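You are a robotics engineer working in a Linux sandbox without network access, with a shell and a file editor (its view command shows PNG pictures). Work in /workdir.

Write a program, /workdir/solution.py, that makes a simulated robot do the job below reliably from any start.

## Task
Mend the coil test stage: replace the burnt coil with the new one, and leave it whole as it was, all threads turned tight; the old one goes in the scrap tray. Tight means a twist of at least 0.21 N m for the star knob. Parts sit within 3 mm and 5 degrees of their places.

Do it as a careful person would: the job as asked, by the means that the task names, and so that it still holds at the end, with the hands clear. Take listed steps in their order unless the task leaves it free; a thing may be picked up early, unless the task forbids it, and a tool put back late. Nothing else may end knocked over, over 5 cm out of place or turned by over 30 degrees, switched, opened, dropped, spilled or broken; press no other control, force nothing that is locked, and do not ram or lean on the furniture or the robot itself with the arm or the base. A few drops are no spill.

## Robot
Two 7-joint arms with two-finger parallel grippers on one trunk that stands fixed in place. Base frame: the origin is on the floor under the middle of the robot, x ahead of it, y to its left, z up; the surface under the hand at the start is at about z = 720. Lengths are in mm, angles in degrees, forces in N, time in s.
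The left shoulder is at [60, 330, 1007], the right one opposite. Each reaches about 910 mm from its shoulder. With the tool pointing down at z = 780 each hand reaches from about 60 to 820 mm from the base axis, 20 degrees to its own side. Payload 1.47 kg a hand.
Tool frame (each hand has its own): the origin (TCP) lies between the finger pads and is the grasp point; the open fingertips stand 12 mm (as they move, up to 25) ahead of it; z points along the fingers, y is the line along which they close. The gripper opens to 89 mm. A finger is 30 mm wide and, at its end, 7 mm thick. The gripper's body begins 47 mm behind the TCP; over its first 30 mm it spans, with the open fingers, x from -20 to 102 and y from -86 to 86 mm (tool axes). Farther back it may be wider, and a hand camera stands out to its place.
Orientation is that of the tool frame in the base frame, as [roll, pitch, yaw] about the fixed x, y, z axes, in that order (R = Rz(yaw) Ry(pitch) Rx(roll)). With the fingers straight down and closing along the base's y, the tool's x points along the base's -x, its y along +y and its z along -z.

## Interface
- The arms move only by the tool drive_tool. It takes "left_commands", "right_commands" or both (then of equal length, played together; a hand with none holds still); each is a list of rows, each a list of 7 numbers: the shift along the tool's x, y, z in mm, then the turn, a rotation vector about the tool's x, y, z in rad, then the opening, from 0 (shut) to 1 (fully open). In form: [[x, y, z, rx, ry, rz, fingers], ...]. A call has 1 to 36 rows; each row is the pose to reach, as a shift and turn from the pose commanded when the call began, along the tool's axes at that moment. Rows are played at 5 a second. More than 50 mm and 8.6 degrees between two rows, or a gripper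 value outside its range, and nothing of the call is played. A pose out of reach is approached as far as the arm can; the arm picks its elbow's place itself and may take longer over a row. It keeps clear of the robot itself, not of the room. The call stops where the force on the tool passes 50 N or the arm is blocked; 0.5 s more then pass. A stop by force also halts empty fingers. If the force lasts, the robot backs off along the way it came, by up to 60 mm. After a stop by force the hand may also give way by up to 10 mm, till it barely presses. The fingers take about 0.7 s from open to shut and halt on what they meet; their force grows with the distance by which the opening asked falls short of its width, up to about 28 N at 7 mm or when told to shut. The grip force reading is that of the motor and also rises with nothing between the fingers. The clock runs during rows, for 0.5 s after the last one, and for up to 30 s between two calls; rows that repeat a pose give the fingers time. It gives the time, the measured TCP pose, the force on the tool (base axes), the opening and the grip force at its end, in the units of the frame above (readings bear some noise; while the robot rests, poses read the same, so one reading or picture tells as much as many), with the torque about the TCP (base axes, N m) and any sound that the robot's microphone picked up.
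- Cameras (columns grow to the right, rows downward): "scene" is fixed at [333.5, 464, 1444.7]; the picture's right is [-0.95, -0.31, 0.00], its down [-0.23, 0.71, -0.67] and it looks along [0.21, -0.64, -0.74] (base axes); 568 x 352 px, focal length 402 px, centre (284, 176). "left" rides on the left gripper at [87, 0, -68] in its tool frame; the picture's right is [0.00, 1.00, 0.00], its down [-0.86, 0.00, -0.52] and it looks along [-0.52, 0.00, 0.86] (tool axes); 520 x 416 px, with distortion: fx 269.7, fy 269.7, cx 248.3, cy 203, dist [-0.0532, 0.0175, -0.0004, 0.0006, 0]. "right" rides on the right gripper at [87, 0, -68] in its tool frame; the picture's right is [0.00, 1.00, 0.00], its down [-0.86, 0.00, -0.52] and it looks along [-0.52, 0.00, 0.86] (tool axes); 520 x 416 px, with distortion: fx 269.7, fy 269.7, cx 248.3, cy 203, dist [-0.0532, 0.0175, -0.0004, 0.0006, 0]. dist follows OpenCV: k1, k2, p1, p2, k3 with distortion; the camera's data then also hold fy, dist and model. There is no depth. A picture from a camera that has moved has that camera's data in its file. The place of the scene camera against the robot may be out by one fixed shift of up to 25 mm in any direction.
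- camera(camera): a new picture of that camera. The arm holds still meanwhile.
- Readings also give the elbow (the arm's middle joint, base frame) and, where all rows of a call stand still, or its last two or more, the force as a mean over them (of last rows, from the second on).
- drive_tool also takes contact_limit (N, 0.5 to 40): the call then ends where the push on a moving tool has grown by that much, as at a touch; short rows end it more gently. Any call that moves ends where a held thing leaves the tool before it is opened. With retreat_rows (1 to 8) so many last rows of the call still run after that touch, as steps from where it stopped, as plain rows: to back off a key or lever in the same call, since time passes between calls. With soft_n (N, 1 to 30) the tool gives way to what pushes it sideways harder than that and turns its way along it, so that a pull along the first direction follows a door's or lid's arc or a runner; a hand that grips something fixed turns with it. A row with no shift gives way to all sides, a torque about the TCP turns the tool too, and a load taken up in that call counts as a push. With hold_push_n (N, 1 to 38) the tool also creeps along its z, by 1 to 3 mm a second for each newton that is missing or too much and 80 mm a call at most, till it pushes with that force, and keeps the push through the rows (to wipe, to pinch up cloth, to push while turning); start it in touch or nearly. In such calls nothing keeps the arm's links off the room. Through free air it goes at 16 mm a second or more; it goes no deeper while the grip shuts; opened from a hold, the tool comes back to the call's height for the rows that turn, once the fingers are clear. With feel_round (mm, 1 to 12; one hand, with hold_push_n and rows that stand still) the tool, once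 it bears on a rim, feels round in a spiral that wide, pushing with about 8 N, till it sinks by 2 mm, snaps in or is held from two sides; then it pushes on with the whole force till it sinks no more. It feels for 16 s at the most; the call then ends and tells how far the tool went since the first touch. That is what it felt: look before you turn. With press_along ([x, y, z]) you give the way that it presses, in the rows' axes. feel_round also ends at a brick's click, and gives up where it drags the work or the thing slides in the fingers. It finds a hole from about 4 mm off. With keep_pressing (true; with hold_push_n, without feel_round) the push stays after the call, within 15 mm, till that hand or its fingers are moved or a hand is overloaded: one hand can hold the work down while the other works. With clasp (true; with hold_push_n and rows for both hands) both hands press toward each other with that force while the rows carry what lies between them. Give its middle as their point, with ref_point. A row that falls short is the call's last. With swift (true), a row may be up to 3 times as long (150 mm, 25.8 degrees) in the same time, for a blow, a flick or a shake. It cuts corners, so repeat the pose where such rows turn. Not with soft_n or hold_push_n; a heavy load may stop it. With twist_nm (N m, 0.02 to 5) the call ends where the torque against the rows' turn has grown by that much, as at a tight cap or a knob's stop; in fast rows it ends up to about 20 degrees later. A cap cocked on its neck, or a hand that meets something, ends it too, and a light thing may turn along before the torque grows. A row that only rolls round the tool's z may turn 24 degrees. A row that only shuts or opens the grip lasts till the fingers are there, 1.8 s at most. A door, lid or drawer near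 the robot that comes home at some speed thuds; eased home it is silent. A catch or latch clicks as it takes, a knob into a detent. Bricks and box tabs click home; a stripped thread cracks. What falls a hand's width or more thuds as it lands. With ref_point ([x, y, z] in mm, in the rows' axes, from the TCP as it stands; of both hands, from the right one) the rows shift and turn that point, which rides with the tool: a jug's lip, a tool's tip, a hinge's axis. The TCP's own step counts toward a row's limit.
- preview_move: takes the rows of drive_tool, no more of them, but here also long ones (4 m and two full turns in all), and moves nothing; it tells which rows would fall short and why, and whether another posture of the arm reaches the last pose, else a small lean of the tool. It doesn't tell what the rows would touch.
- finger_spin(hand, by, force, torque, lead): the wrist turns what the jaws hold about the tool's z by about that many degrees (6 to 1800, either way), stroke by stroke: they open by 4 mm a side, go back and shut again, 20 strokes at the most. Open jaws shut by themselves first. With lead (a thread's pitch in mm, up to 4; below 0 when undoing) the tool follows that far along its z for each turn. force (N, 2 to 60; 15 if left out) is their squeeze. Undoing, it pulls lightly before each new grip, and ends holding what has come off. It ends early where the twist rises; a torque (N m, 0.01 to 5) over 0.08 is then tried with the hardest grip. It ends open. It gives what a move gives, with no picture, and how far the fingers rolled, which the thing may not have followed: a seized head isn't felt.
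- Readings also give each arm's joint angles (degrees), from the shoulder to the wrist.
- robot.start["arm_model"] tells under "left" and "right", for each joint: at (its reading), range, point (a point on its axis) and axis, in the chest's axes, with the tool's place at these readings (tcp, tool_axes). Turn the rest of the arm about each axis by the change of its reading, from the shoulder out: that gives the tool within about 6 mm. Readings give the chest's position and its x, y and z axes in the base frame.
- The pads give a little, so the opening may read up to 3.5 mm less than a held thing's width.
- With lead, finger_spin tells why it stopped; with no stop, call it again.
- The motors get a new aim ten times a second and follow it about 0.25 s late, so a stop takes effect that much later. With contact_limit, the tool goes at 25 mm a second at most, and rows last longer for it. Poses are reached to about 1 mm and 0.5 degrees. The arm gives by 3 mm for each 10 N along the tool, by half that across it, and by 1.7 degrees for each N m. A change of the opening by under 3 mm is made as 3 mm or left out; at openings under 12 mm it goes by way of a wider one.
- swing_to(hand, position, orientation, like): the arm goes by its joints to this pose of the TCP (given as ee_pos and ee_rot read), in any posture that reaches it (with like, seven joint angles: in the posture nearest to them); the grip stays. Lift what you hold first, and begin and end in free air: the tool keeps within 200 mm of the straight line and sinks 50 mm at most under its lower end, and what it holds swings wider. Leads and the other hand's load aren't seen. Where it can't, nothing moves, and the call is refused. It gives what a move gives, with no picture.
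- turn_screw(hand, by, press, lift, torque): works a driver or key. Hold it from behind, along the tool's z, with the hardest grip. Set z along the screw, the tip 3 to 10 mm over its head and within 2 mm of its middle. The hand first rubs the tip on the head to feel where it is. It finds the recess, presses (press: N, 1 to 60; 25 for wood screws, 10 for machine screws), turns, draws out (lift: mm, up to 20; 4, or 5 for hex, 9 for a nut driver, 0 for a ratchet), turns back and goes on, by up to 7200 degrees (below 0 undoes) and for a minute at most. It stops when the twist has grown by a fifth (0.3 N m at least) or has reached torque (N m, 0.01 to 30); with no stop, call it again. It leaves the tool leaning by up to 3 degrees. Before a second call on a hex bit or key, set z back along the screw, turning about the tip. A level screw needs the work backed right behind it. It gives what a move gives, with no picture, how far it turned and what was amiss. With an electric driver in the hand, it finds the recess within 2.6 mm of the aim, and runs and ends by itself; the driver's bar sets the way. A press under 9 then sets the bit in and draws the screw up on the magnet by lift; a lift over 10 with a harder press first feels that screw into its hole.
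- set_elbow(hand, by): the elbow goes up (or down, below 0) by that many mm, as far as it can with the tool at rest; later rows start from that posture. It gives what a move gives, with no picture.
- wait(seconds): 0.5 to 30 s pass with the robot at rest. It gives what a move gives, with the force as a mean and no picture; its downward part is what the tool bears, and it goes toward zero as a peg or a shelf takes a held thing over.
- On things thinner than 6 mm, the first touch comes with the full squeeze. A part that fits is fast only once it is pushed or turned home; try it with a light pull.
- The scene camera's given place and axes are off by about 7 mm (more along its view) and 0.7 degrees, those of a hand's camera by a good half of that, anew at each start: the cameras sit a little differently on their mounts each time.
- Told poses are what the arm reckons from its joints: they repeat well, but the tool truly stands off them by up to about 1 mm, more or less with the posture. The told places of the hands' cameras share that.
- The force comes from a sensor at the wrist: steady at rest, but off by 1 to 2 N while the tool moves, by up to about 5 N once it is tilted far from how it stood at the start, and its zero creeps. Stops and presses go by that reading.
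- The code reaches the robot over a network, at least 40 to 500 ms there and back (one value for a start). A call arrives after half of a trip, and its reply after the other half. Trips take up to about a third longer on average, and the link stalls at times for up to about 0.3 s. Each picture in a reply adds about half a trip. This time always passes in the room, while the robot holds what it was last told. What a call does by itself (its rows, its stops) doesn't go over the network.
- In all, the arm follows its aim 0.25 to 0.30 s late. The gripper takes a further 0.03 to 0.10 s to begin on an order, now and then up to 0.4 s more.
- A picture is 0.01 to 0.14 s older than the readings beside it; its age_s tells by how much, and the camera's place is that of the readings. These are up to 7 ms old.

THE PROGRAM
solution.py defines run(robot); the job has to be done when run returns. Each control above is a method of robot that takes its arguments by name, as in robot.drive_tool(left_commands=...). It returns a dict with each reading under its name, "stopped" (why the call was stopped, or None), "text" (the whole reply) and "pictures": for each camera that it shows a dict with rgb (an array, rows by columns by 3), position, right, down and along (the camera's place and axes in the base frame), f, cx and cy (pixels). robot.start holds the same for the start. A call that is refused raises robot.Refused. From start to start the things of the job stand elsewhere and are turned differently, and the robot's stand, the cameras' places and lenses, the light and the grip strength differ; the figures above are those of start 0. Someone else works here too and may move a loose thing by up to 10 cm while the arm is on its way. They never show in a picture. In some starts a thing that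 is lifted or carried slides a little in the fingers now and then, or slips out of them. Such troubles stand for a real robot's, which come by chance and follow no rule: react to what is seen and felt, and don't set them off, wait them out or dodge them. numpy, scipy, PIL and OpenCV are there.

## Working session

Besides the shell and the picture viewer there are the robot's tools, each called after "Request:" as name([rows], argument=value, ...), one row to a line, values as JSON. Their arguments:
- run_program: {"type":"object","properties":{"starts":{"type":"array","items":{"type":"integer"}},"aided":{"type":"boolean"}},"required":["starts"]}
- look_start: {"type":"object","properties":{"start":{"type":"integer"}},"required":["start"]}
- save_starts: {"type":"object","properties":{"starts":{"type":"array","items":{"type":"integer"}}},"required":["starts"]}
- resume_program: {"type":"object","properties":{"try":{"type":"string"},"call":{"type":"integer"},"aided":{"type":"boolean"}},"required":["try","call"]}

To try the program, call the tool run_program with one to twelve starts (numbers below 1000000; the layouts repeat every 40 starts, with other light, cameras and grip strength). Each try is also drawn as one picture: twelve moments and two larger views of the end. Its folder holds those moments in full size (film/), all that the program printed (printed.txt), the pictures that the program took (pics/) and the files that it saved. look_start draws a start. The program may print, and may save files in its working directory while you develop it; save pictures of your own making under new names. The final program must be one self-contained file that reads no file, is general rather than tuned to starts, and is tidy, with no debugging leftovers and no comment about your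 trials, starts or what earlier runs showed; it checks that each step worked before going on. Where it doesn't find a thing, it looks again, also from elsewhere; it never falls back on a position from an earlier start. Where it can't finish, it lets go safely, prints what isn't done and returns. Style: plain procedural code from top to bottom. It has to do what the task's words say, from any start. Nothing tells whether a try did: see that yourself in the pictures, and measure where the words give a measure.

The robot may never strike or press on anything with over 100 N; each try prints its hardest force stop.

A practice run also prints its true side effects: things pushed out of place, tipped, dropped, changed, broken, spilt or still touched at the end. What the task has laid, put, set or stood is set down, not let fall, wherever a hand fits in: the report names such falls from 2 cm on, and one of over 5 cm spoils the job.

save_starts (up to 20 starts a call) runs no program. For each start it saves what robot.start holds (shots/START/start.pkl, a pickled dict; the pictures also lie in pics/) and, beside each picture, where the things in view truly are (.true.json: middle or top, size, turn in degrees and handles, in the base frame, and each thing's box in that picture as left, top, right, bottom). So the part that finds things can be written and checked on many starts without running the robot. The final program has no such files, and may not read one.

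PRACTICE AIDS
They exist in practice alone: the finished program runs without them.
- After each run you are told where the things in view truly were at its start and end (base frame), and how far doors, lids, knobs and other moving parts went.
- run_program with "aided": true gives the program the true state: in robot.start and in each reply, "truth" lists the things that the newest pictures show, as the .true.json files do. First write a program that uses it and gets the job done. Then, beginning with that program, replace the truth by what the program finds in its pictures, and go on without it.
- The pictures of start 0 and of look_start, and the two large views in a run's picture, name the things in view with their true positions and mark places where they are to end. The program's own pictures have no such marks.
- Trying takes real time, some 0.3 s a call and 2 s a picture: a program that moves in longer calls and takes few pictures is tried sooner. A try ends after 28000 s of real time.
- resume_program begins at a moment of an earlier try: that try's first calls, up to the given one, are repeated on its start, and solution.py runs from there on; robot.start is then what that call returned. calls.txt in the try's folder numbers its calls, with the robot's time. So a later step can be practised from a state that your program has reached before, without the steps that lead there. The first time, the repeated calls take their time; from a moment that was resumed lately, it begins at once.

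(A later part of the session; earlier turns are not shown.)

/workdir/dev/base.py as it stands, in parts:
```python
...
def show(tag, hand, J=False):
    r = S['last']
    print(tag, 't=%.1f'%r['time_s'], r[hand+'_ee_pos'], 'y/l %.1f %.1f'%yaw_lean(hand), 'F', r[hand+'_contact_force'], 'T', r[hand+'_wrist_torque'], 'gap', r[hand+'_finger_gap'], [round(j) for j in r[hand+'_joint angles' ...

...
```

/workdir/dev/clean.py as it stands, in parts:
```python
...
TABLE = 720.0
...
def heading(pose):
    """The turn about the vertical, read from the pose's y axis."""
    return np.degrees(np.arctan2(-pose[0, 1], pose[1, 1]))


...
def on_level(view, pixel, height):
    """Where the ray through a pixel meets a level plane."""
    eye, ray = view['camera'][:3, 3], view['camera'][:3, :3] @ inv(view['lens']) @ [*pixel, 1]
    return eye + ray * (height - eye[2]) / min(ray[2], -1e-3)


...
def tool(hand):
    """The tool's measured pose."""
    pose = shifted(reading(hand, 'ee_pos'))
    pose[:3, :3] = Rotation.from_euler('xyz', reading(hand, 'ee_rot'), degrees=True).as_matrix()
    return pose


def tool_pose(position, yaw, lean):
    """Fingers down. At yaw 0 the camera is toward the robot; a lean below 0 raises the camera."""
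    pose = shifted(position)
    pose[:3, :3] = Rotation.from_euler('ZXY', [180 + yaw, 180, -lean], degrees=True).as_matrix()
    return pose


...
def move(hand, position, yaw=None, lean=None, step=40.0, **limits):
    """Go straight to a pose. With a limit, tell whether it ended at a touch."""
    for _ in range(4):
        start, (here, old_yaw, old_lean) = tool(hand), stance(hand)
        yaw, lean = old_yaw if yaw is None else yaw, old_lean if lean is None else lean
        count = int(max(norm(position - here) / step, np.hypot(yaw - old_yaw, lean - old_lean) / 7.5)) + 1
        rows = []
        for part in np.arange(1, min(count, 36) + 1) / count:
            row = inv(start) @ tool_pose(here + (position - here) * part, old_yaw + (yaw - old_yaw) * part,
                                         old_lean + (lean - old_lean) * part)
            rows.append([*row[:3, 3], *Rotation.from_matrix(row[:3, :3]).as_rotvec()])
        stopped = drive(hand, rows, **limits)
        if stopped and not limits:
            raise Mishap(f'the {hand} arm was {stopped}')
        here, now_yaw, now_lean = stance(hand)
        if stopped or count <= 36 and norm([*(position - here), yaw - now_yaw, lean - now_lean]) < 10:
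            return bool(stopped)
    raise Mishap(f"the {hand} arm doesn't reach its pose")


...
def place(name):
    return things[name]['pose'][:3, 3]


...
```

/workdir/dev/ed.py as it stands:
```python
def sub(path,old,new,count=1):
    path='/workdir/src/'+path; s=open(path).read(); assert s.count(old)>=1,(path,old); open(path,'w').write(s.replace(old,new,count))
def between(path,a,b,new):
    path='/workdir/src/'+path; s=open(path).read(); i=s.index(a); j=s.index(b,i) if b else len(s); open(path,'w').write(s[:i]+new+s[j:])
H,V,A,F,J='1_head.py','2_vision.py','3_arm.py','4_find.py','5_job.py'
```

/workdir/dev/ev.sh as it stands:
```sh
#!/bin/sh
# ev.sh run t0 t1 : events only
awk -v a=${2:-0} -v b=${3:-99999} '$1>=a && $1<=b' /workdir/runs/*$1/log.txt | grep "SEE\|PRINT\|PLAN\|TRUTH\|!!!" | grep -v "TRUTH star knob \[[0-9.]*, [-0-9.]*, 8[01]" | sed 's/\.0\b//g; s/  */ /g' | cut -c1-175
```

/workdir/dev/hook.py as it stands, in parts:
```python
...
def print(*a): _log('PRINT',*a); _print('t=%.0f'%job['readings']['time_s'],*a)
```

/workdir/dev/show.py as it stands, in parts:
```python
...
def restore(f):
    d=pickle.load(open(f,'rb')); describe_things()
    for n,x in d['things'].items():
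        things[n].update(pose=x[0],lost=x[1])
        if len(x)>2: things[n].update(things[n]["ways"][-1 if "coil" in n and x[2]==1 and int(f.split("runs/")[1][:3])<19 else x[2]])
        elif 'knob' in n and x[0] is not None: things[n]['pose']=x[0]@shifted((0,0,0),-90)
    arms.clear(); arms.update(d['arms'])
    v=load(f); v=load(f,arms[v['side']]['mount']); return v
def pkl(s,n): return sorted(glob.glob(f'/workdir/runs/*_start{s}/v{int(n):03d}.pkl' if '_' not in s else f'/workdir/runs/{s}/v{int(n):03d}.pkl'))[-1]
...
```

Request:
run_program(starts=[211,214,221,226,233,238], aided=true)

```text
start 211: the program ran to its end; ended at 1528 s after 827 calls; force stops 0; side effects: none; picture: runs/019_start211/film.png
truly, at the start (base frame, mm): new coil middle [448.0, -55.0, 745.0], turned -171.0 degrees; coil clamp middle [665.0, -50.0, 799.0], turned -90.0 degrees; star knob middle [612.0, -50.0, 803.0], turned -90.0 degrees; star knob middle [718.0, -50.0, 803.0], turned -90.0 degrees; burnt coil middle [665.0, -50.0, 761.0], turned -90.0 degrees; scrap top [655.0, 232.0, 724.0], turned -119.0 degrees; scrap tray middle [655.0, 232.0, 735.0], turned -119.0 degrees; terminal block middle [595.0, -465.0, 741.0], turned -90.0 degrees
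truly, at the end (base frame, mm): new coil middle [665.0, -49.0, 761.0], turned 90.0 degrees; coil clamp middle [665.0, -49.0, 799.0], turned -90.0 degrees; star knob middle [612.0, -50.0, 803.0], turned -45.0 degrees; star knob middle [718.0, -50.0, 803.0], turned 146.0 degrees; scrap tray middle [662.0, 227.0, 735.0], turned -117.0 degrees; terminal block middle [595.0, -465.0, 741.0], turned -90.0 degrees; blue relay middle [665.0, -465.0, 744.0], turned -90.0 degrees; blue relay middle [595.0, -525.0, 744.0], turned 0.0 degrees; left parts holder middle [630.0, -495.0, 728.0], turned -90.0 degrees; thumb nut middle [645.0, 505.0, 727.0], turned -90.0 degrees; yellow fuse middle [665.0, -525.0, 741.0], turned 0.0 degrees
t=181 Trouble: the near knob slipped out of the fingers.
t=501 Trouble: the clamp slipped out of the fingers.
t=530 Trouble: the clamp slipped out of the fingers.
t=594 Trouble: the burnt coil slipped out of the fingers.
t=626 Trouble: the burnt coil slipped out of the fingers.
t=862 Trouble: the burnt coil can't be made out from close by.
t=939 Trouble: the new coil slipped out of the fingers.
t=1374 The far knob is tight at 0.35 N m.
t=1516 The near knob is tight at 0.38 N m.
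t=1528 The stage is mended.

start 214: the program ran to its end; ended at 2301 s after 915 calls; force stops 0; side effects: none; picture: runs/019_start214/film.png
truly, at the start (base frame, mm): new coil middle [613.0, -243.0, 745.0], turned 111.0 degrees; coil clamp middle [665.0, 50.0, 799.0], turned -90.0 degrees; star knob middle [612.0, 50.0, 803.0], turned -90.0 degrees; star knob middle [718.0, 50.0, 803.0], turned -90.0 degrees; burnt coil middle [665.0, 50.0, 761.0], turned -90.0 degrees; scrap top [502.0, 233.0, 724.0], turned -80.0 degrees; scrap tray middle [502.0, 233.0, 735.0], turned -80.0 degrees; terminal block middle [595.0, -365.0, 741.0], turned -90.0 degrees; blue relay middle [665.0, -365.0, 744.0], turned -90.0 degrees; blue relay middle [595.0, -425.0, 744.0], turned 0.0 degrees; left parts holder middle [630.0, -395.0, 728.0], turned -90.0 degrees; yellow fuse middle [665.0, -425.0, 741.0], turned 0.0 degrees
truly, at the end (base frame, mm): new coil middle [613.0, -243.0, 745.0], turned 111.0 degrees; coil clamp middle [475.0, 29.0, 733.0], turned -90.0 degrees; star knob middle [526.0, -40.0, 729.0], turned -161.0 degrees; star knob middle [524.0, 70.0, 729.0], turned -139.0 degrees; burnt coil middle [554.0, 178.0, 745.0], turned -95.0 degrees; scrap top [495.0, 273.0, 724.0], turned -70.0 degrees; scrap tray middle [495.0, 273.0, 735.0], turned -70.0 degrees; terminal block middle [595.0, -365.0, 741.0], turned -90.0 degrees; blue relay middle [595.0, -425.0, 744.0], turned 0.0 degrees; blue relay middle [665.0, -365.0, 744.0], turned -90.0 degrees; left parts holder middle [630.0, -395.0, 728.0], turned -90.0 degrees; yellow fuse middle [665.0, -425.0, 741.0], turned 0.0 degrees
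t=562 Trouble: the burnt coil slipped out of the fingers.
t=594 Trouble: the burnt coil slipped out of the fingers.
t=878 Trouble: the burnt coil can't be made out from close by.
t=1215 Trouble: the burnt coil can't be made out from close by.
t=1455 Trouble: the burnt coil can't be made out from close by.
t=1728 Trouble: the burnt coil can't be made out from close by.
t=2038 Trouble: the burnt coil can't be made out from close by.
t=2284 Trouble: the burnt coil can't be made out from close by.
t=2301 Not done: put the burnt coil in the tray; seat the new coil; put the clamp back; screw the far knob tight; screw the near knob tight.

start 221: the program ran to its end; ended at 446 s after 277 calls; force stops 0; side effects: none; picture: runs/019_start221/film.png
truly, at the start (base frame, mm): new coil middle [721.0, -185.0, 745.0], turned 26.0 degrees; coil clamp middle [615.0, 0.0, 799.0], turned -90.0 degrees; star knob middle [562.0, 0.0, 803.0], turned -90.0 degrees; star knob middle [668.0, 0.0, 803.0], turned -90.0 degrees; burnt coil middle [615.0, 0.0, 761.0], turned -90.0 degrees; scrap top [514.0, 261.0, 724.0], turned -119.0 degrees; scrap tray middle [514.0, 261.0, 735.0], turned -119.0 degrees; terminal block middle [545.0, -415.0, 741.0], turned -90.0 degrees; blue relay middle [615.0, -415.0, 744.0], turned -90.0 degrees; blue relay middle [545.0, -475.0, 744.0], turned 0.0 degrees; left parts holder middle [580.0, -445.0, 728.0], turned -90.0 degrees
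truly, at the end (base frame, mm): new coil middle [740.0, -211.0, 745.0], turned 177.0 degrees; coil clamp middle [435.0, 0.0, 733.0], turned -90.0 degrees; star knob middle [475.0, -88.0, 729.0], turned 125.0 degrees; star knob middle [476.0, 93.0, 729.0], turned 127.0 degrees; burnt coil middle [514.0, 259.0, 749.0], turned -90.0 degrees; scrap top [514.0, 261.0, 724.0], turned -119.0 degrees; leaflet middle [834.0, 85.0, 853.0], turned -88.0 degrees; scrap tray middle [514.0, 261.0, 735.0], turned -119.0 degrees; blue relay middle [615.0, -415.0, 744.0], turned -90.0 degrees; terminal block middle [545.0, -415.0, 741.0], turned -90.0 degrees; thumb nut middle [595.0, 555.0, 727.0], turned -90.0 degrees; left parts holder middle [580.0, -445.0, 728.0], turned -90.0 degrees; yellow fuse middle [615.0, -475.0, 741.0], turned 0.0 degrees; blue relay middle [545.0, -475.0, 744.0], turned 0.0 degrees; thumb nut middle [625.0, 615.0, 727.0], turned -90.0 degrees; rotor sensor middle [705.0, 545.0, 737.0], turned -90.0 degrees
t=412 Trouble: the new coil slipped out of the fingers.
t=444 Trouble: the new coil slipped out of the fingers.
t=444 Trouble: row 1 steps farther than a row can; nothing moved.
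t=444 Trouble: row 1 steps farther than a row can; nothing moved.
t=444 Trouble: row 1 steps farther than a row can; nothing moved.
t=444 Trouble: row 1 steps farther than a row can; nothing moved.
t=444 Trouble: row 1 steps farther than a row can; nothing moved.
t=444 Trouble: row 1 steps farther than a row can; nothing moved.
t=444 Trouble: row 1 steps farther than a row can; nothing moved.
t=444 Trouble: row 1 steps farther than a row can; nothing moved.
t=444 Trouble: row 1 steps farther than a row can; nothing moved.
t=444 Trouble: row 1 steps farther than a row can; nothing moved.
t=444 Trouble: row 1 steps farther than a row can; nothing moved.
t=444 Trouble: row 1 steps farther than a row can; nothing moved.
t=444 Trouble: row 1 steps farther than a row can; nothing moved.
t=444 Trouble: row 1 steps farther than a row can; nothing moved.
t=446 Not done: seat the new coil; put the clamp back; screw the far knob tight; screw the near knob tight.

start 226: the program ran to its end; ended at 938 s after 574 calls; force stops 0; side effects: none; picture: runs/019_start226/film.png
truly, at the start (base frame, mm): new coil middle [510.0, -261.0, 745.0], turned 101.0 degrees; coil clamp middle [615.0, 0.0, 799.0], turned -90.0 degrees; star knob middle [562.0, 0.0, 803.0], turned -90.0 degrees; star knob middle [668.0, 0.0, 803.0], turned -90.0 degrees; burnt coil middle [615.0, 0.0, 761.0], turned -90.0 degrees; scrap top [486.0, 226.0, 724.0], turned -64.0 degrees; scrap tray middle [486.0, 226.0, 735.0], turned -64.0 degrees; terminal block middle [545.0, -415.0, 741.0], turned -90.0 degrees; blue relay middle [615.0, -415.0, 744.0], turned -90.0 degrees
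truly, at the end (base frame, mm): new coil middle [614.0, 0.0, 761.0], turned 90.0 degrees; coil clamp middle [615.0, 1.0, 799.0], turned -90.0 degrees; star knob middle [562.0, 0.0, 803.0], turned -7.0 degrees; star knob middle [668.0, 0.0, 803.0], turned 169.0 degrees; burnt coil middle [484.0, 233.0, 749.0], turned -90.0 degrees; scrap top [484.0, 232.0, 724.0], turned -67.0 degrees; scrap tray middle [484.0, 232.0, 735.0], turned -67.0 degrees; terminal block middle [545.0, -415.0, 741.0], turned -90.0 degrees; blue relay middle [615.0, -415.0, 744.0], turned -90.0 degrees; blue relay middle [545.0, -475.0, 744.0], turned 0.0 degrees; left parts holder middle [580.0, -445.0, 728.0], turned -90.0 degrees; yellow fuse middle [615.0, -475.0, 741.0], turned 0.0 degrees
t=379 Trouble: the burnt coil slipped out of the fingers.
t=413 Trouble: the burnt coil slipped out of the fingers.
t=523 Trouble: the new coil slipped out of the fingers.
t=597 Trouble: the clamp slipped out of the fingers.
t=782 The far knob is tight at 0.37 N m.
t=926 The near knob is tight at 0.34 N m.
t=938 The stage is mended.

start 233: the program ran to its end; ended at 771 s after 412 calls; force stops 0; side effects: none; picture: runs/019_start233/film.png
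truly, at the start (base frame, mm): new coil middle [678.0, -228.0, 745.0], turned 14.0 degrees; coil clamp middle [665.0, 0.0, 799.0], turned -90.0 degrees; star knob middle [612.0, 0.0, 803.0], turned -90.0 degrees; star knob middle [718.0, 0.0, 803.0], turned -90.0 degrees; burnt coil middle [665.0, 0.0, 761.0], turned -90.0 degrees; scrap top [583.0, 268.0, 724.0], turned -85.0 degrees; terminal block middle [595.0, -415.0, 741.0], turned -90.0 degrees; blue relay middle [665.0, -415.0, 744.0], turned -90.0 degrees; blue relay middle [595.0, -475.0, 744.0], turned 0.0 degrees; left parts holder middle [630.0, -445.0, 728.0], turned -90.0 degrees; yellow fuse middle [665.0, -475.0, 741.0], turned 0.0 degrees; scrap tray middle [583.0, 268.0, 735.0], turned -85.0 degrees
truly, at the end (base frame, mm): new coil middle [678.0, -228.0, 745.0], turned 14.0 degrees; coil clamp middle [485.0, -1.0, 733.0], turned -90.0 degrees; star knob middle [525.0, -92.0, 729.0], turned 127.0 degrees; star knob middle [527.0, 89.0, 729.0], turned 71.0 degrees; burnt coil middle [769.0, 236.0, 745.0], turned -75.0 degrees; scrap top [583.0, 268.0, 724.0], turned -85.0 degrees; scrap tray middle [583.0, 268.0, 735.0], turned -85.0 degrees; terminal block middle [595.0, -415.0, 741.0], turned -90.0 degrees; blue relay middle [665.0, -415.0, 744.0], turned -90.0 degrees; blue relay middle [595.0, -475.0, 744.0], turned 0.0 degrees; left parts holder middle [630.0, -445.0, 728.0], turned -90.0 degrees; yellow fuse middle [665.0, -475.0, 741.0], turned 0.0 degrees; red magnet middle [515.0, 550.0, 730.0], turned -90.0 degrees
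t=598 Trouble: the burnt coil slipped out of the fingers.
t=678 Trouble: the right hand met something on its way down.
t=685 Trouble: the right hand met something on its way down.
t=696 Trouble: the right hand met something on its way down.
t=706 Trouble: the right hand met something on its way down.
t=726 Trouble: the right hand met something on its way down.
t=746 Trouble: the right hand met something on its way down.
t=758 Trouble: the right hand met something on its way down.
t=770 Not done: put the burnt coil in the tray; seat the new coil; put the clamp back; screw the far knob tight; screw the near knob tight.

start 238: the program ran to its end; ended at 1087 s after 623 calls; force stops 0; side effects: none; picture: runs/019_start238/film.png
truly, at the start (base frame, mm): new coil middle [601.0, -242.0, 745.0], turned 1.0 degrees; coil clamp middle [665.0, -50.0, 799.0], turned -90.0 degrees; star knob middle [612.0, -50.0, 803.0], turned -90.0 degrees; star knob middle [718.0, -50.0, 803.0], turned -90.0 degrees; burnt coil middle [665.0, -50.0, 761.0], turned -90.0 degrees; scrap top [556.0, 198.0, 724.0], turned -62.0 degrees; scrap tray middle [556.0, 198.0, 735.0], turned -62.0 degrees; terminal block middle [595.0, -465.0, 741.0], turned -90.0 degrees
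truly, at the end (base frame, mm): new coil middle [775.0, -199.0, 745.0], turned -14.0 degrees; coil clamp middle [486.0, -51.0, 733.0], turned -90.0 degrees; star knob middle [524.0, -141.0, 729.0], turned 134.0 degrees; star knob middle [523.0, 39.0, 729.0], turned 107.0 degrees; burnt coil middle [558.0, 198.0, 749.0], turned -90.0 degrees; scrap top [556.0, 198.0, 724.0], turned -62.0 degrees; scrap tray middle [556.0, 198.0, 735.0], turned -62.0 degrees; terminal block middle [595.0, -465.0, 741.0], turned -90.0 degrees; red magnet middle [515.0, 500.0, 730.0], turned -90.0 degrees; blue relay middle [595.0, -525.0, 744.0], turned 0.0 degrees; left parts holder middle [630.0, -495.0, 728.0], turned -90.0 degrees; thumb nut middle [645.0, 505.0, 727.0], turned -90.0 degrees; blue magnet middle [530.0, 555.0, 730.0], turned -90.0 degrees; yellow fuse middle [665.0, -525.0, 741.0], turned 0.0 degrees
t=469 Trouble: the clamp slipped out of the fingers.
t=574 Trouble: the new coil slipped out of the fingers.
t=651 Trouble: the new coil slipped out of the fingers.
t=716 Trouble: the new coil is nowhere to be seen.
t=786 Trouble: the new coil is nowhere to be seen.
t=860 Trouble: the new coil is nowhere to be seen.
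t=930 Trouble: the new coil is nowhere to be seen.
t=1003 Trouble: the new coil is nowhere to be seen.
t=1071 Trouble: the new coil is nowhere to be seen.
t=1086 Not done: seat the new coil; put the clamp back; screw the far knob tight; screw the near knob tight.
```

```bash
cd /workdir && awk '$1>=408' runs/019_start221/log.txt | cut -c1-190 | head -34; echo ------; sh dev/ev.sh 019_start214 594 880 | head -50
```

```text
 408.9 fetch/take_up/close_on r [720.9, -184.4, 773.6] y-244.7 l-0.0 g44.0 F [0.4, 0.2, -0.1] Tz 0.01 J [20, 55, -12, 66, 12, 59, 71] 
 410.8 take_up/lift/move r [721.3, -184.9, 799.7] y-244.7 l-0.0 g0.0 F [-0.4, -0.1, 0.0] Tz 0.0 J [20, 52, -13, 67, 11, 61, 71] stopped in row 7 (right hand): the held thing left the tool; t
 412.5 lift/move/open_fingers r [721.1, -184.7, 799.9] y-244.7 l0.0 g60.1 F [0.1, 0.0, -0.3] Tz 0.0 J [20, 52, -13, 66, 11, 61, 71] 
 412.5 PRINT Trouble: the new coil slipped out of the fingers.
 413.6 cross_to/cross_to/move r [721.2, -185.4, 855.7] y-244.7 l-0.1 g60.1 F [0.1, -0.1, -0.5] Tz 0.01 J [20, 49, -13, 64, 11, 67, 71] 
 416.4 cross_to/fly/move r [722.8, -184.1, 909.8] y-167.7 l0.0 g60.1 F [0.2, 0.0, -0.4] Tz 0.01 J [12, 47, 0, 56, 0, 75, 0] 
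 417.9 hover_over/search/open_fingers r [722.8, -184.1, 910.0] y-167.7 l0.0 g88.8 F [0.2, 0.0, -0.4] Tz 0.02 J [12, 47, 0, 56, 0, 75, 0] 
 419.1 LOOK v022 right stage ([614.6, 1.1], 0.13)
 419.1   SEE v022 spot new coil 0.96 ([723.5, -183.6, 745.0], 114.9, 'tilt', 0.0) TRUE [([723.0, -184.0, 745.0], 25.0, 0)] 0.6s
 419.1   PLAN new coil right -245.1 0 way 0.0 0.0s
 421.3 take_up/hover_over/open_fingers r [722.9, -184.1, 910.0] y-167.7 l0.0 g60.1 F [0.2, 0.0, -0.3] Tz 0.01 J [12, 47, 0, 56, 0, 75, 0] 
 424.2 cross_to/fly/move r [722.7, -182.9, 855.7] y-244.9 l0.2 g60.1 F [0.3, 0.0, -0.4] Tz 0.01 J [19, 50, -12, 62, 10, 69, 72] 
 426.5 cross_to/cross_to/move r [724.0, -184.3, 818.8] y-245.3 l-0.3 g60.1 F [0.2, -0.1, -0.2] Tz 0.01 J [20, 52, -12, 64, 10, 64, 72] 
 427.6 LOOK v023 right stage ([614.6, 1.1], 0.13)
 427.6   SEE v023 refit new coil 0.92 ([724.0, -183.9, 745.0], 115.1, 'tilt', 0.0) TRUE [([723.0, -184.0, 745.0], 25.0, 0)] 0.0s
 429.3 cross_to/cross_to/move r [724.0, -183.5, 803.3] y-244.8 l0.2 g60.1 F [0.3, 0.0, 0.0] Tz 0.0 J [19, 53, -12, 64, 11, 63, 72] 
 431.2 cross_to/cross_to/move r [724.1, -184.1, 772.8] y-244.8 l0.2 g60.1 F [-0.1, -0.3, -0.4] Tz 0.01 J [19, 56, -11, 65, 11, 59, 71] 
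 433.8 fetch/take_up/close_on r [724.0, -184.2, 773.1] y-244.8 l-0.2 g44.0 F [0.6, 0.0, -0.2] Tz 0.01 J [19, 56, -12, 65, 11, 59, 71] 
 436.1 take_up/lift/move r [723.6, -184.7, 803.5] y-244.8 l-0.1 g44.0 F [0.1, -0.1, -2.1] Tz 0.01 J [19, 53, -12, 65, 11, 62, 71] 
 437.1 hold_over_seat/cross_to/move r [724.1, -184.6, 878.0] y-244.8 l-0.0 g44.0 F [0.4, -0.2, -2.4] Tz 0.01 J [19, 49, -12, 59, 10, 71, 72] 
 438.4 hold_over_seat/cross_to/move r [694.0, -134.3, 897.5] y-227.5 l-0.0 g44.0 F [0.1, -0.1, -1.9] Tz 0.01 J [23, 43, -9, 66, 7, 71, 61] 
 438.4 PRINT FORCED DROP new coil [694.1, -134.4, 897.2]
 439.5 !!! right hand out of reach, approached as far as the arm can row 2 (row 2: the arm is stretched; short by 7.0 mm and 5.0 degrees)
 439.5     TRUTH new coil [700.0, -140.0, 870.0] 43.0 8 held ['new coil']
 439.5 put_on_stage/hold_over_seat/cross_to r [703.5, -138.4, 897.6] y-227.2 l2.8 g44.0 F [-0.1, 0.0, -1.9] Tz 0.01 J [19, 61, -8, 33, 6, 93, 62] 
 440.8 !!! heard thud
 440.8     TRUTH new coil [740.0, -209.0, 746.0] 177.0 4 held ['new coil']
 440.8 put_on_stage/hold_over_seat/cross_to r [703.8, -138.9, 898.3] y-227.0 l-4.2 g48.9 F [0.2, -0.2, 0.2] Tz 0.01 J [23, 35, -9, 83, 8, 51, 59] 
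 442.3 put_on_stage/hold_over_seat/cross_to r [703.7, -138.8, 898.0] y-227.0 l-4.2 g0.0 F [0.2, 0.1, -0.1] Tz 0.01 J [23, 35, -9, 83, 8, 51, 59] 
 443.7 hold_over_seat/cross_to/open_fingers r [703.7, -138.8, 898.0] y-227.0 l-4.2 g60.1 F [0.3, 0.0, -0.2] Tz 0.01 J [23, 35, -9, 83, 8, 51, 59] 
 443.7 PRINT Trouble: the new coil slipped out of the fingers.
 443.7 PRINT Trouble: row 1 steps farther than a row can; nothing moved.
 443.7 PRINT Trouble: row 1 steps farther than a row can; nothing moved.
 443.7 PRINT Trouble: row 1 steps farther than a row can; nothing moved.
------
 594.2 TRUTH burnt coil [554, 178, 745] -95 45 held []
 594.2 PRINT Trouble: the burnt coil slipped out of the fingers.
 599.7 SEE v021 spot burnt coil 0.51 ([549, 178.8, 766], -174.5, 'tilt', 90) TRUE [([554, 178, 745], -95, 45)] 3.5s
 609 SEE v022 spot burnt coil 0.57 ([628.8, 75.2, 789.8], 60.5, 'tilt', 1.2) TRUE [([554, 178, 745], -95, 45)] 3.5s
 621.4 SEE v023 spot burnt coil 0.62 ([551.1, 170.6, 763.7], 110.3, 'tilt', 43.6) TRUE [([554, 178, 745], -95, 45)] 6.7s
 637.5 SEE v024 spot burnt coil 0.80 ([660.5, 41.2, 781], 78.1, 'tilt', 0) TRUE [([554, 178, 745], -95, 45)] 3.2s
 637.5 PLAN burnt coil left 78.1 0 way 0 0.0s
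 651.4 SEE v025 refit burnt coil 0.33 ([659.3, 29.8, 781], 80.3, 'tilt', 0) TRUE [([554, 178, 745], -95, 45)] 0.0s
 651.4 SEE v025 spot burnt coil 0.87 ([559.3, 167, 755.7], -88.5, 'tilt', 60.1) TRUE [([554, 178, 745], -95, 45)] 4.7s
 651.4 PLAN burnt coil right -14.8 24 way 35 0.0s
 672.5 SEE v026 refit burnt coil 0.35 ([554.5, 174.5, 748.5], -98.6, 'tilt', 48.9) TRUE [([554, 178, 745], -95, 45)] 0.0s
 672.5 SEE v026 spot burnt coil 0.40 ([535.3, 191.2, 772], 139.9, 'tilt', 35) TRUE [([554, 178, 745], -95, 45)] 3.6s
 690.4 SEE v027 spot burnt coil 0.58 ([564.9, 178.3, 766], 173.2, 'tilt', 90) TRUE [([554, 178, 745], -95, 45)] 3.4s
 699.6 SEE v028 spot burnt coil 0.56 ([560.3, 176.5, 770.4], 89.9, 'tilt', 22.9) TRUE [([554, 178, 745], -95, 45)] 4.6s
 713 SEE v029 spot burnt coil 0.70 ([616.6, 42, 817], 18, 'tilt', 0) TRUE [([554, 178, 745], -95, 45)] 5.7s
 729.6 SEE v030 spot burnt coil 0.79 ([215.4, 363.9, 745], 179.5, 'tilt', 0) TRUE [([554, 178, 745], -95, 45)] 3.2s
 729.6 PLAN burnt coil left 179.5 0 way 0 0.0s
 745.8 SEE v031 refit burnt coil 0.15 ([226, 357.8, 745], 178.3, 'tilt', 0) TRUE [([554, 178, 745], -95, 45)] 0.0s
 745.8 SEE v031 spot burnt coil 0.00 TRUE [([554, 178, 745], -95, 45)] 0.0s
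 752.4 SEE v032 spot burnt coil 0.60 ([92.8, 641.4, 745], 51.3, 'tilt', 0) TRUE [([554, 178, 745], -95, 45)] 0.8s
 758.9 SEE v033 spot burnt coil 0.74 ([534.2, 202, 764.5], 56.2, 'tilt', 40.5) TRUE [([554, 178, 745], -95, 45)] 2.3s
 769.9 SEE v034 spot burnt coil 0.47 ([384.7, 699, 745], 95.2, 'tilt', 0) TRUE [([554, 178, 745], -95, 45)] 2.4s
 784.8 SEE v035 spot burnt coil 0.64 ([214.8, 364.1, 745], 0.6, 'tilt', 0) TRUE [([554, 178, 745], -95, 45)] 2.3s
 792 SEE v036 spot burnt coil 0.40 ([206.9, 127.2, 745], 2.4, 'tilt', 0) TRUE [([554, 178, 745], -95, 45)] 0.6s
 799.8 SEE v037 spot burnt coil 0.00 TRUE [([554, 178, 745], -95, 45)] 0.0s
 799.8 PLAN burnt coil left 181.7 24 way 35 0.0s
 812.5 SEE v038 refit burnt coil 0.15 ([542.8, 208.3, 764.5], 57.2, 'tilt', 40.5) TRUE [([554, 178, 745], -95, 45)] 0.1s
 812.5 SEE v038 spot burnt coil 0.46 ([568.5, 175.7, 761.8], 91.1, 'tilt', 30.5) TRUE [([554, 178, 745], -95, 45)] 3.0s
 820.6 SEE v039 spot burnt coil 0.51 ([568.8, 176.7, 763.3], 90.4, 'tilt', 7.9) TRUE [([554, 178, 745], -95, 45)] 3.3s
 829.7 SEE v040 spot burnt coil 0.59 ([627.2, 79.9, 789], -98.3, 'tilt', 29.9) TRUE [([554, 178, 745], -95, 45)] 4.6s
 843.2 SEE v041 spot burnt coil 0.53 ([546.2, 181.5, 768], 160.9, 'tilt', 35) TRUE [([554, 178, 745], -95, 45)] 5.2s
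 858.5 SEE v042 spot burnt coil 0.76 ([215.3, 363.7, 745], 179.1, 'tilt', 0) TRUE [([554, 178, 745], -95, 45)] 3.0s
 866.5 SEE v043 spot burnt coil 0.39 ([207.7, 129, 745], 2.8, 'tilt', 0) TRUE [([554, 178, 745], -95, 45)] 0.5s
 866.5 PLAN burnt coil left 179.1 0 way 0 0.0s
 878.3 SEE v044 refit burnt coil 0.14 ([226, 356.5, 745], 179.3, 'tilt', 0) TRUE [([554, 178, 745], -95, 45)] 0.0s
 878.3 SEE v044 spot burnt coil 0.00 TRUE [([554, 178, 745], -95, 45)] 0.0s
 878.3 PRINT Trouble: the burnt coil can't be made out from close by.
```

```bash
cd /workdir && sh dev/ev.sh 019_start233 590 770 | head -40; echo -----; awk '$1>=660 && $1<=680' runs/019_start233/log.txt | cut -c1-190; echo ----; sh dev/ev.sh 019_start238 640 720
```

```text
 590.9 PRINT FORCED DROP burnt coil [595.4, 223.7, 894.5]
 592.9 TRUTH burnt coil [769, 236, 745] -75 135 held ['burnt coil']
 597.8 PRINT Trouble: the burnt coil slipped out of the fingers.
 601.7 SEE v019 spot burnt coil 0.46 ([775.2, 234.1, 742], -48.3, 'tilt', 90) TRUE [([769, 236, 745], -75, 135)] 3.3s
 610.2 SEE v020 spot burnt coil 0.85 ([769.1, 235, 745], 14.3, 'tilt', 0) TRUE [([769, 236, 745], -75, 135)] 3.7s
 610.2 PLAN burnt coil left 194.3 -4 way 0 0.0s
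 622.7 SEE v021 refit burnt coil 0.58 ([768.9, 234.9, 745], 15.6, 'tilt', 0) TRUE [([769, 236, 745], -75, 135)] 0.0s
 622.7 SEE v021 spot burnt coil 0.58 ([768.9, 234.9, 745], 15.6, 'tilt', 0) TRUE [([769, 236, 745], -75, 135)] 0.6s
 630.9 SEE v022 spot burnt coil 0.67 ([687.5, 23.5, 776], 95.4, 'tilt', 35) TRUE [([769, 236, 745], -75, 135)] 2.3s
 638.4 SEE v023 spot burnt coil 0.73 ([767.9, 234.2, 745], 17, 'tilt', 0) TRUE [([769, 236, 745], -75, 135)] 3.6s
 650.2 SEE v024 spot burnt coil 0.57 ([739.8, 581.2, 742], -81.2, 'tilt', 90) TRUE [([769, 236, 745], -75, 135)] 0.6s
 662.7 SEE v025 spot burnt coil 0.85 ([655.5, -1.2, 744.1], -0.5, 'tilt', 4.4) TRUE [([769, 236, 745], -75, 135)] 2.7s
 662.7 PLAN burnt coil right -180.5 -12 way 0 0.2s
 672.6 SEE v026 refit burnt coil 0.90 ([656.6, -0.1, 734.9], -0.1, 'tilt', 10.1) TRUE [([769, 236, 745], -75, 135)] 0.0s
 677.8 PRINT Trouble: the right hand met something on its way down.
 677.8 PLAN burnt coil right -180.1 0 way 0 0.2s
 680.4 SEE v027 refit burnt coil 0.86 ([657, -0.5, 734.9], 0.7, 'tilt', 10.1) TRUE [([769, 236, 745], -75, 135)] 0.0s
 685.2 PRINT Trouble: the right hand met something on its way down.
 685.2 PLAN burnt coil right -179.3 0 way 0 0.2s
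 687.5 SEE v028 refit burnt coil 0.84 ([659.7, -0.4, 734.9], -1.1, 'tilt', 10.1) TRUE [([769, 236, 745], -75, 135)] 0.0s
 687.5 SEE v028 spot burnt coil 0.41 ([722.8, 8.4, 821], 89.8, 'tilt', 0) TRUE [([769, 236, 745], -75, 135)] 3.8s
 695.9 PRINT Trouble: the right hand met something on its way down.
 695.9 PLAN burnt coil right -181.1 0 way 0 0.2s
 698.3 SEE v029 refit burnt coil 0.74 ([661.3, -0.6, 734.9], -1.3, 'tilt', 10.1) TRUE [([769, 236, 745], -75, 135)] 0.0s
 698.3 SEE v029 spot burnt coil 0.39 ([724.1, 7.1, 821], 89.6, 'tilt', 0) TRUE [([769, 236, 745], -75, 135)] 3.6s
 706.4 PRINT Trouble: the right hand met something on its way down.
 706.4 PLAN burnt coil right -1.3 0 way 0 0.2s
 717.4 SEE v030 refit burnt coil 0.81 ([654.5, 0, 734.9], 0.1, 'tilt', 10.1) TRUE [([769, 236, 745], -75, 135)] 0.0s
 717.4 SEE v030 spot burnt coil 0.60 ([648.9, -0.2, 767.3], -90, 'tilt', 40) TRUE [([769, 236, 745], -75, 135)] 3.9s
 726.3 PRINT Trouble: the right hand met something on its way down.
 726.3 PLAN burnt coil right -179.9 0 way 0 0.2s
 737.6 SEE v031 refit burnt coil 0.84 ([654.2, -0.2, 733.9], -0.1, 'tilt', 19.4) TRUE [([769, 236, 745], -75, 135)] 0.0s
 737.6 SEE v031 spot burnt coil 0.43 ([744.1, -21, 800], 17.5, 'tilt', 0) TRUE [([769, 236, 745], -75, 135)] 3.7s
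 746.1 PRINT Trouble: the right hand met something on its way down.
 746.1 PLAN burnt coil right -180.1 0 way 0 0.2s
 748.4 SEE v032 refit burnt coil 0.81 ([659.3, -0.1, 733.9], 0.3, 'tilt', 19.4) TRUE [([769, 236, 745], -75, 135)] 0.0s
 748.4 SEE v032 spot burnt coil 0.48 ([745.1, -22.8, 799.4], 16.6, 'tilt', 0) TRUE [([769, 236, 745], -75, 135)] 4.8s
 757.8 PRINT Trouble: the right hand met something on its way down.
-----
 661.5 hover_over/search/open_fingers r [561.4, -21.0, 959.2] y-180.0 l-0.1 g88.8 F [0.2, 0.0, 0.0] Tz 0.0 J [31, 23, 0, 87, 0, 69, 31] 
 662.7 LOOK v025 right stage ([664.9, -0.4], 0.13)
 662.7   SEE v025 spot burnt coil 0.85 ([655.5, -1.2, 744.1], -0.5, 'tilt', 4.4) TRUE [([769.0, 236.0, 745.0], -75.0, 135)] 2.7s
 662.7   PLAN burnt coil right -180.5 -12 way 0.0 0.2s
 667.4 take_up/hover_over/open_fingers r [561.5, -21.1, 959.2] y-180.0 l-0.1 g59.7 F [0.1, 0.1, 0.0] Tz -0.01 J [31, 23, 0, 87, 0, 69, 31] 
 669.1 cross_to/fly/move r [652.1, -2.8, 855.6] y-180.6 l-12.0 g59.7 F [0.0, -0.2, -0.1] Tz -0.01 J [32, 39, -2, 82, -6, 48, 35] 
 671.4 cross_to/cross_to/move r [653.1, -2.1, 819.2] y-180.7 l-12.1 g59.7 F [0.6, 0.0, -0.2] Tz -0.01 J [32, 42, -2, 83, -6, 43, 35] 
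 672.6 LOOK v026 right stage ([664.7, -0.8], -0.01)
 672.6   SEE v026 refit burnt coil 0.90 ([656.6, -0.1, 734.9], -0.1, 'tilt', 10.1) TRUE [([769.0, 236.0, 745.0], -75.0, 135)] 0.0s
 675.0 cross_to/cross_to/move r [656.1, -0.3, 793.9] y-180.1 l-11.9 g59.7 F [0.0, 0.0, 0.1] Tz 0.0 J [32, 45, -2, 83, -6, 41, 35] 
 676.7 cross_to/cross_to/move r [656.0, 0.0, 784.0] y-180.0 l-12.1 g59.7 F [-0.2, -0.6, 1.4] Tz 0.01 J [32, 46, -2, 83, -6, 40, 35] stopped in row 5 (right hand): the force on the tool chang
 677.8 cross_to/cross_to/move r [655.7, -0.6, 803.4] y-180.1 l-12.1 g59.7 F [0.2, -0.2, -0.1] Tz 0.0 J [32, 44, -2, 83, -6, 42, 35] 
 677.8 PRINT Trouble: the right hand met something on its way down.
 677.8   PLAN burnt coil right -180.1 0 way 0.0 0.2s
 679.2 cross_to/cross_to/move r [658.7, -0.5, 808.3] y-179.9 l0.2 g59.7 F [0.3, -0.3, -0.2] Tz -0.01 J [27, 53, 1, 63, -1, 63, 29] 
----
 641.7 TRUTH new coil [447, -142, 775] -90 90 held ['new coil']
 642.8 TRUTH new coil [447, -142, 850] -90 90 held ['new coil']
 644.6 TRUTH new coil [656, -55, 868] -90 90 held ['new coil']
 644.6 PRINT FORCED DROP new coil [653.6, -54.9, 896]
 646.5 TRUTH new coil [775, -197, 747] -14 34 held ['new coil']
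 647.7 TRUTH new coil [775, -199, 745] -14 45 held ['new coil']
 651.1 PRINT Trouble: the new coil slipped out of the fingers.
 655.1 SEE v028 spot new coil 0.00 TRUE [([775, -199, 745], -14, 45)] 0.0s
 660.1 SEE v029 spot new coil 0.00 TRUE [([775, -199, 745], -14, 45)] 0.0s
 668.2 SEE v030 spot new coil 0.00 TRUE [([775, -199, 745], -14, 45)] 0.0s
 672.6 SEE v031 spot new coil 0.00 TRUE [([775, -199, 745], -14, 45)] 0.0s
 675.9 SEE v032 spot new coil 0.00 TRUE [([775, -199, 745], -14, 45)] 0.0s
 682.1 SEE v033 spot new coil 0.40 ([768.3, -200.2, 752], -161.7, 'tilt', 35) TRUE [([775, -199, 745], -14, 45)] 0.3s
 685.5 SEE v034 spot new coil 0.00 TRUE [([775, -199, 745], -14, 45)] 0.0s
 688.5 SEE v035 spot new coil 0.00 TRUE [([775, -199, 745], -14, 45)] 0.0s
 699.5 SEE v036 spot new coil 0.00 TRUE [([775, -199, 745], -14, 45)] 0.0s
 702.8 SEE v037 spot new coil 0.00 TRUE [([775, -199, 745], -14, 45)] 0.0s
 709.1 SEE v038 spot new coil 0.00 TRUE [([775, -199, 745], -14, 45)] 0.0s
 712.9 SEE v039 spot new coil 0.00 TRUE [([775, -199, 745], -14, 45)] 0.0s
 715.9 SEE v040 spot new coil 0.00 TRUE [([775, -199, 745], -14, 45)] 0.0s
 715.9 PRINT Trouble: the new coil is nowhere to be seen.
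```

```bash
cd /workdir && export OMP_NUM_THREADS=1 OPENBLAS_NUM_THREADS=1; python3 dev/show.py /workdir/dev/o.png 0.8 4  "019_start238:28:new coil" "019_start238:29:new coil" "019_start238:33:new coil" "019_start238:31:new coil" "019_start233:19:burnt coil" "019_start233:21:burnt coil:refit" "019_start233:25:burnt coil" "019_start233:26:burnt coil:refit" "019_start214:21:burnt coil" "019_start214:24:burnt coil" "019_start214:30:burnt coil" "019_start214:29:burnt coil" | cut -c1-150
```

```text
019_start238:28:new coil 0.0 None False [([775.0, -199.0, 745.0], -14.0, 45)] 0.0s
019_start238:29:new coil 0.0 None False [([775.0, -199.0, 745.0], -14.0, 45)] 0.0s
019_start238:33:new coil 0.4 35.0 (array([ 768.3, -200.2,  752. ]), 35) [([775.0, -199.0, 745.0], -14.0, 45)] 0.2s
019_start238:31:new coil 0.0 None False [([775.0, -199.0, 745.0], -14.0, 45)] 0.0s
019_start233:19:burnt coil 0.46 90.0 (array([775.2, 234.1, 742. ]), 90) [([769.0, 236.0, 745.0], -75.0, 135)] 2.7s
019_start233:21:burnt coil:refit 0.58 None (array([768.9, 234.9, 745. ]), 0) [([769.0, 236.0, 745.0], -75.0, 135)] 0.0s
019_start233:25:burnt coil 0.85 0.0 (array([655.5,  -1.2, 744.1]), 4) [([769.0, 236.0, 745.0], -75.0, 135)] 2.2s
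019_start233:26:burnt coil:refit 0.68 None (array([661.4,   1.2, 738.9]), 5) [([769.0, 236.0, 745.0], -75.0, 135)] 0.0s
019_start214:21:burnt coil 0.51 90.0 (array([549. , 178.8, 766. ]), 90) [([554.0, 178.0, 745.0], -95.0, 45)] 2.8s
019_start214:24:burnt coil 0.8 0.0 (array([660.5,  41.2, 781. ]), 0) [([554.0, 178.0, 745.0], -95.0, 45)] 2.8s
019_start214:30:burnt coil 0.79 0.0 (array([215.4, 363.9, 745. ]), 0) [([554.0, 178.0, 745.0], -95.0, 45)] 2.8s
019_start214:29:burnt coil 0.7 0.0 (array([616.6,  42. , 817. ]), 0) [([554.0, 178.0, 745.0], -95.0, 45)] 4.6s
```

View /workdir/dev/o.png

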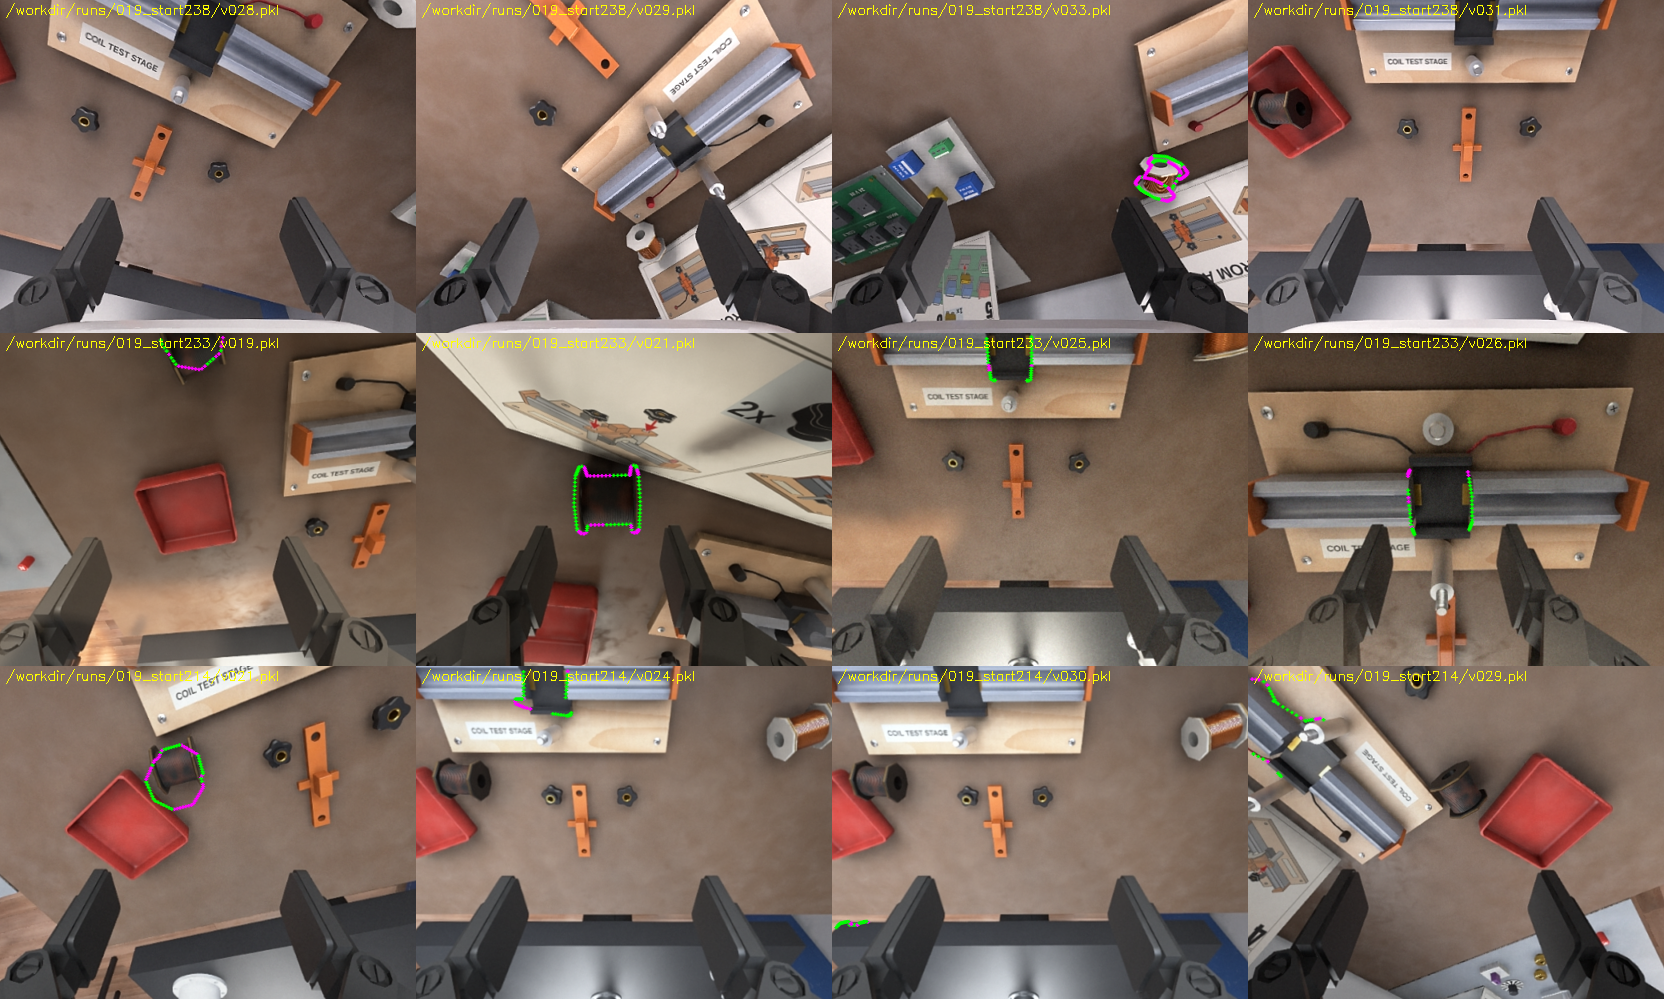

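```bash
cd /workdir && export OMP_NUM_THREADS=1 OPENBLAS_NUM_THREADS=1; cat > /tmp/e.py <<'EOF'
exec(open('/workdir/dev/ed.py').read())
sub(A,'''        count = int(max(norm(position - here) / step, np.hypot(yaw - old_yaw, lean - old_lean) / 7.5)) + 1
        rows = []
        for part in np.arange(1, min(count, 36) + 1) / count:
            row = inv(start) @ tool_pose(here + (position - here) * part, old_yaw + (yaw - old_yaw) * part,
                                         old_lean + (lean - old_lean) * part)
''','''        slant = np.degrees(np.arcsin(abs(start[2, 1])))
        swerve = np.hypot(yaw - old_yaw, lean - old_lean) + slant
        count = int(max(norm(position - here) / step, swerve / 7.5)) + 1
        rows = []
        for part in np.arange(1, min(count, 36) + 1) / count:
            row = inv(start) @ tool_pose(here + (position - here) * part, old_yaw + (yaw - old_yaw) * part,
                                         old_lean + (lean - old_lean) * part)
''')
EOF
cat > /tmp/t.py <<'EOF'
exec(open('/workdir/dev/off.py').read())
# what is the residual rotation between tool() and tool_pose(stance)?
for rot in ([178,-20,30],[170,10,-100],[-172,40,100]):
    P=np.eye(4); P[:3,:3]=Rotation.from_euler('xyz',rot,degrees=True).as_matrix()
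    y=heading(P); l=-np.degrees(np.arcsin(P[2,0]))
    print(np.degrees(Rotation.from_matrix((inv(tool_pose((0,0,0),y,l))@P)[:3,:3]).as_rotvec()).round(1), np.degrees(np.arcsin(P[2,1])).round(1))
EOF
python3 /tmp/t.py; python3 - <<'EOF'
import sys; sys.argv=['x']
exec(open('/workdir/dev/show.py').read().split("if __name__")[0])
# table front edge
for r,n,px in (('019_start238',31,(260,305)),('019_start233',25,(260,313)),('019_start214',24,(260,310))):
    v=restore(pkl(r,n)); print(r,on_level(v,px,TABLE).round(), place('stage').round())
EOF
```

```text
[-1.8  0.  -0.6] 1.9
[-9.7 -0.2  1.7] 9.8
[ 4.7 -0.3 -3.9] -6.1
019_start238 [241. -41. 720.] [663. -50. 720.]
019_start233 [233. -44. 720.] [665.  -0. 720.]
019_start214 [247. -45. 720.] [665.  50. 720.]
```

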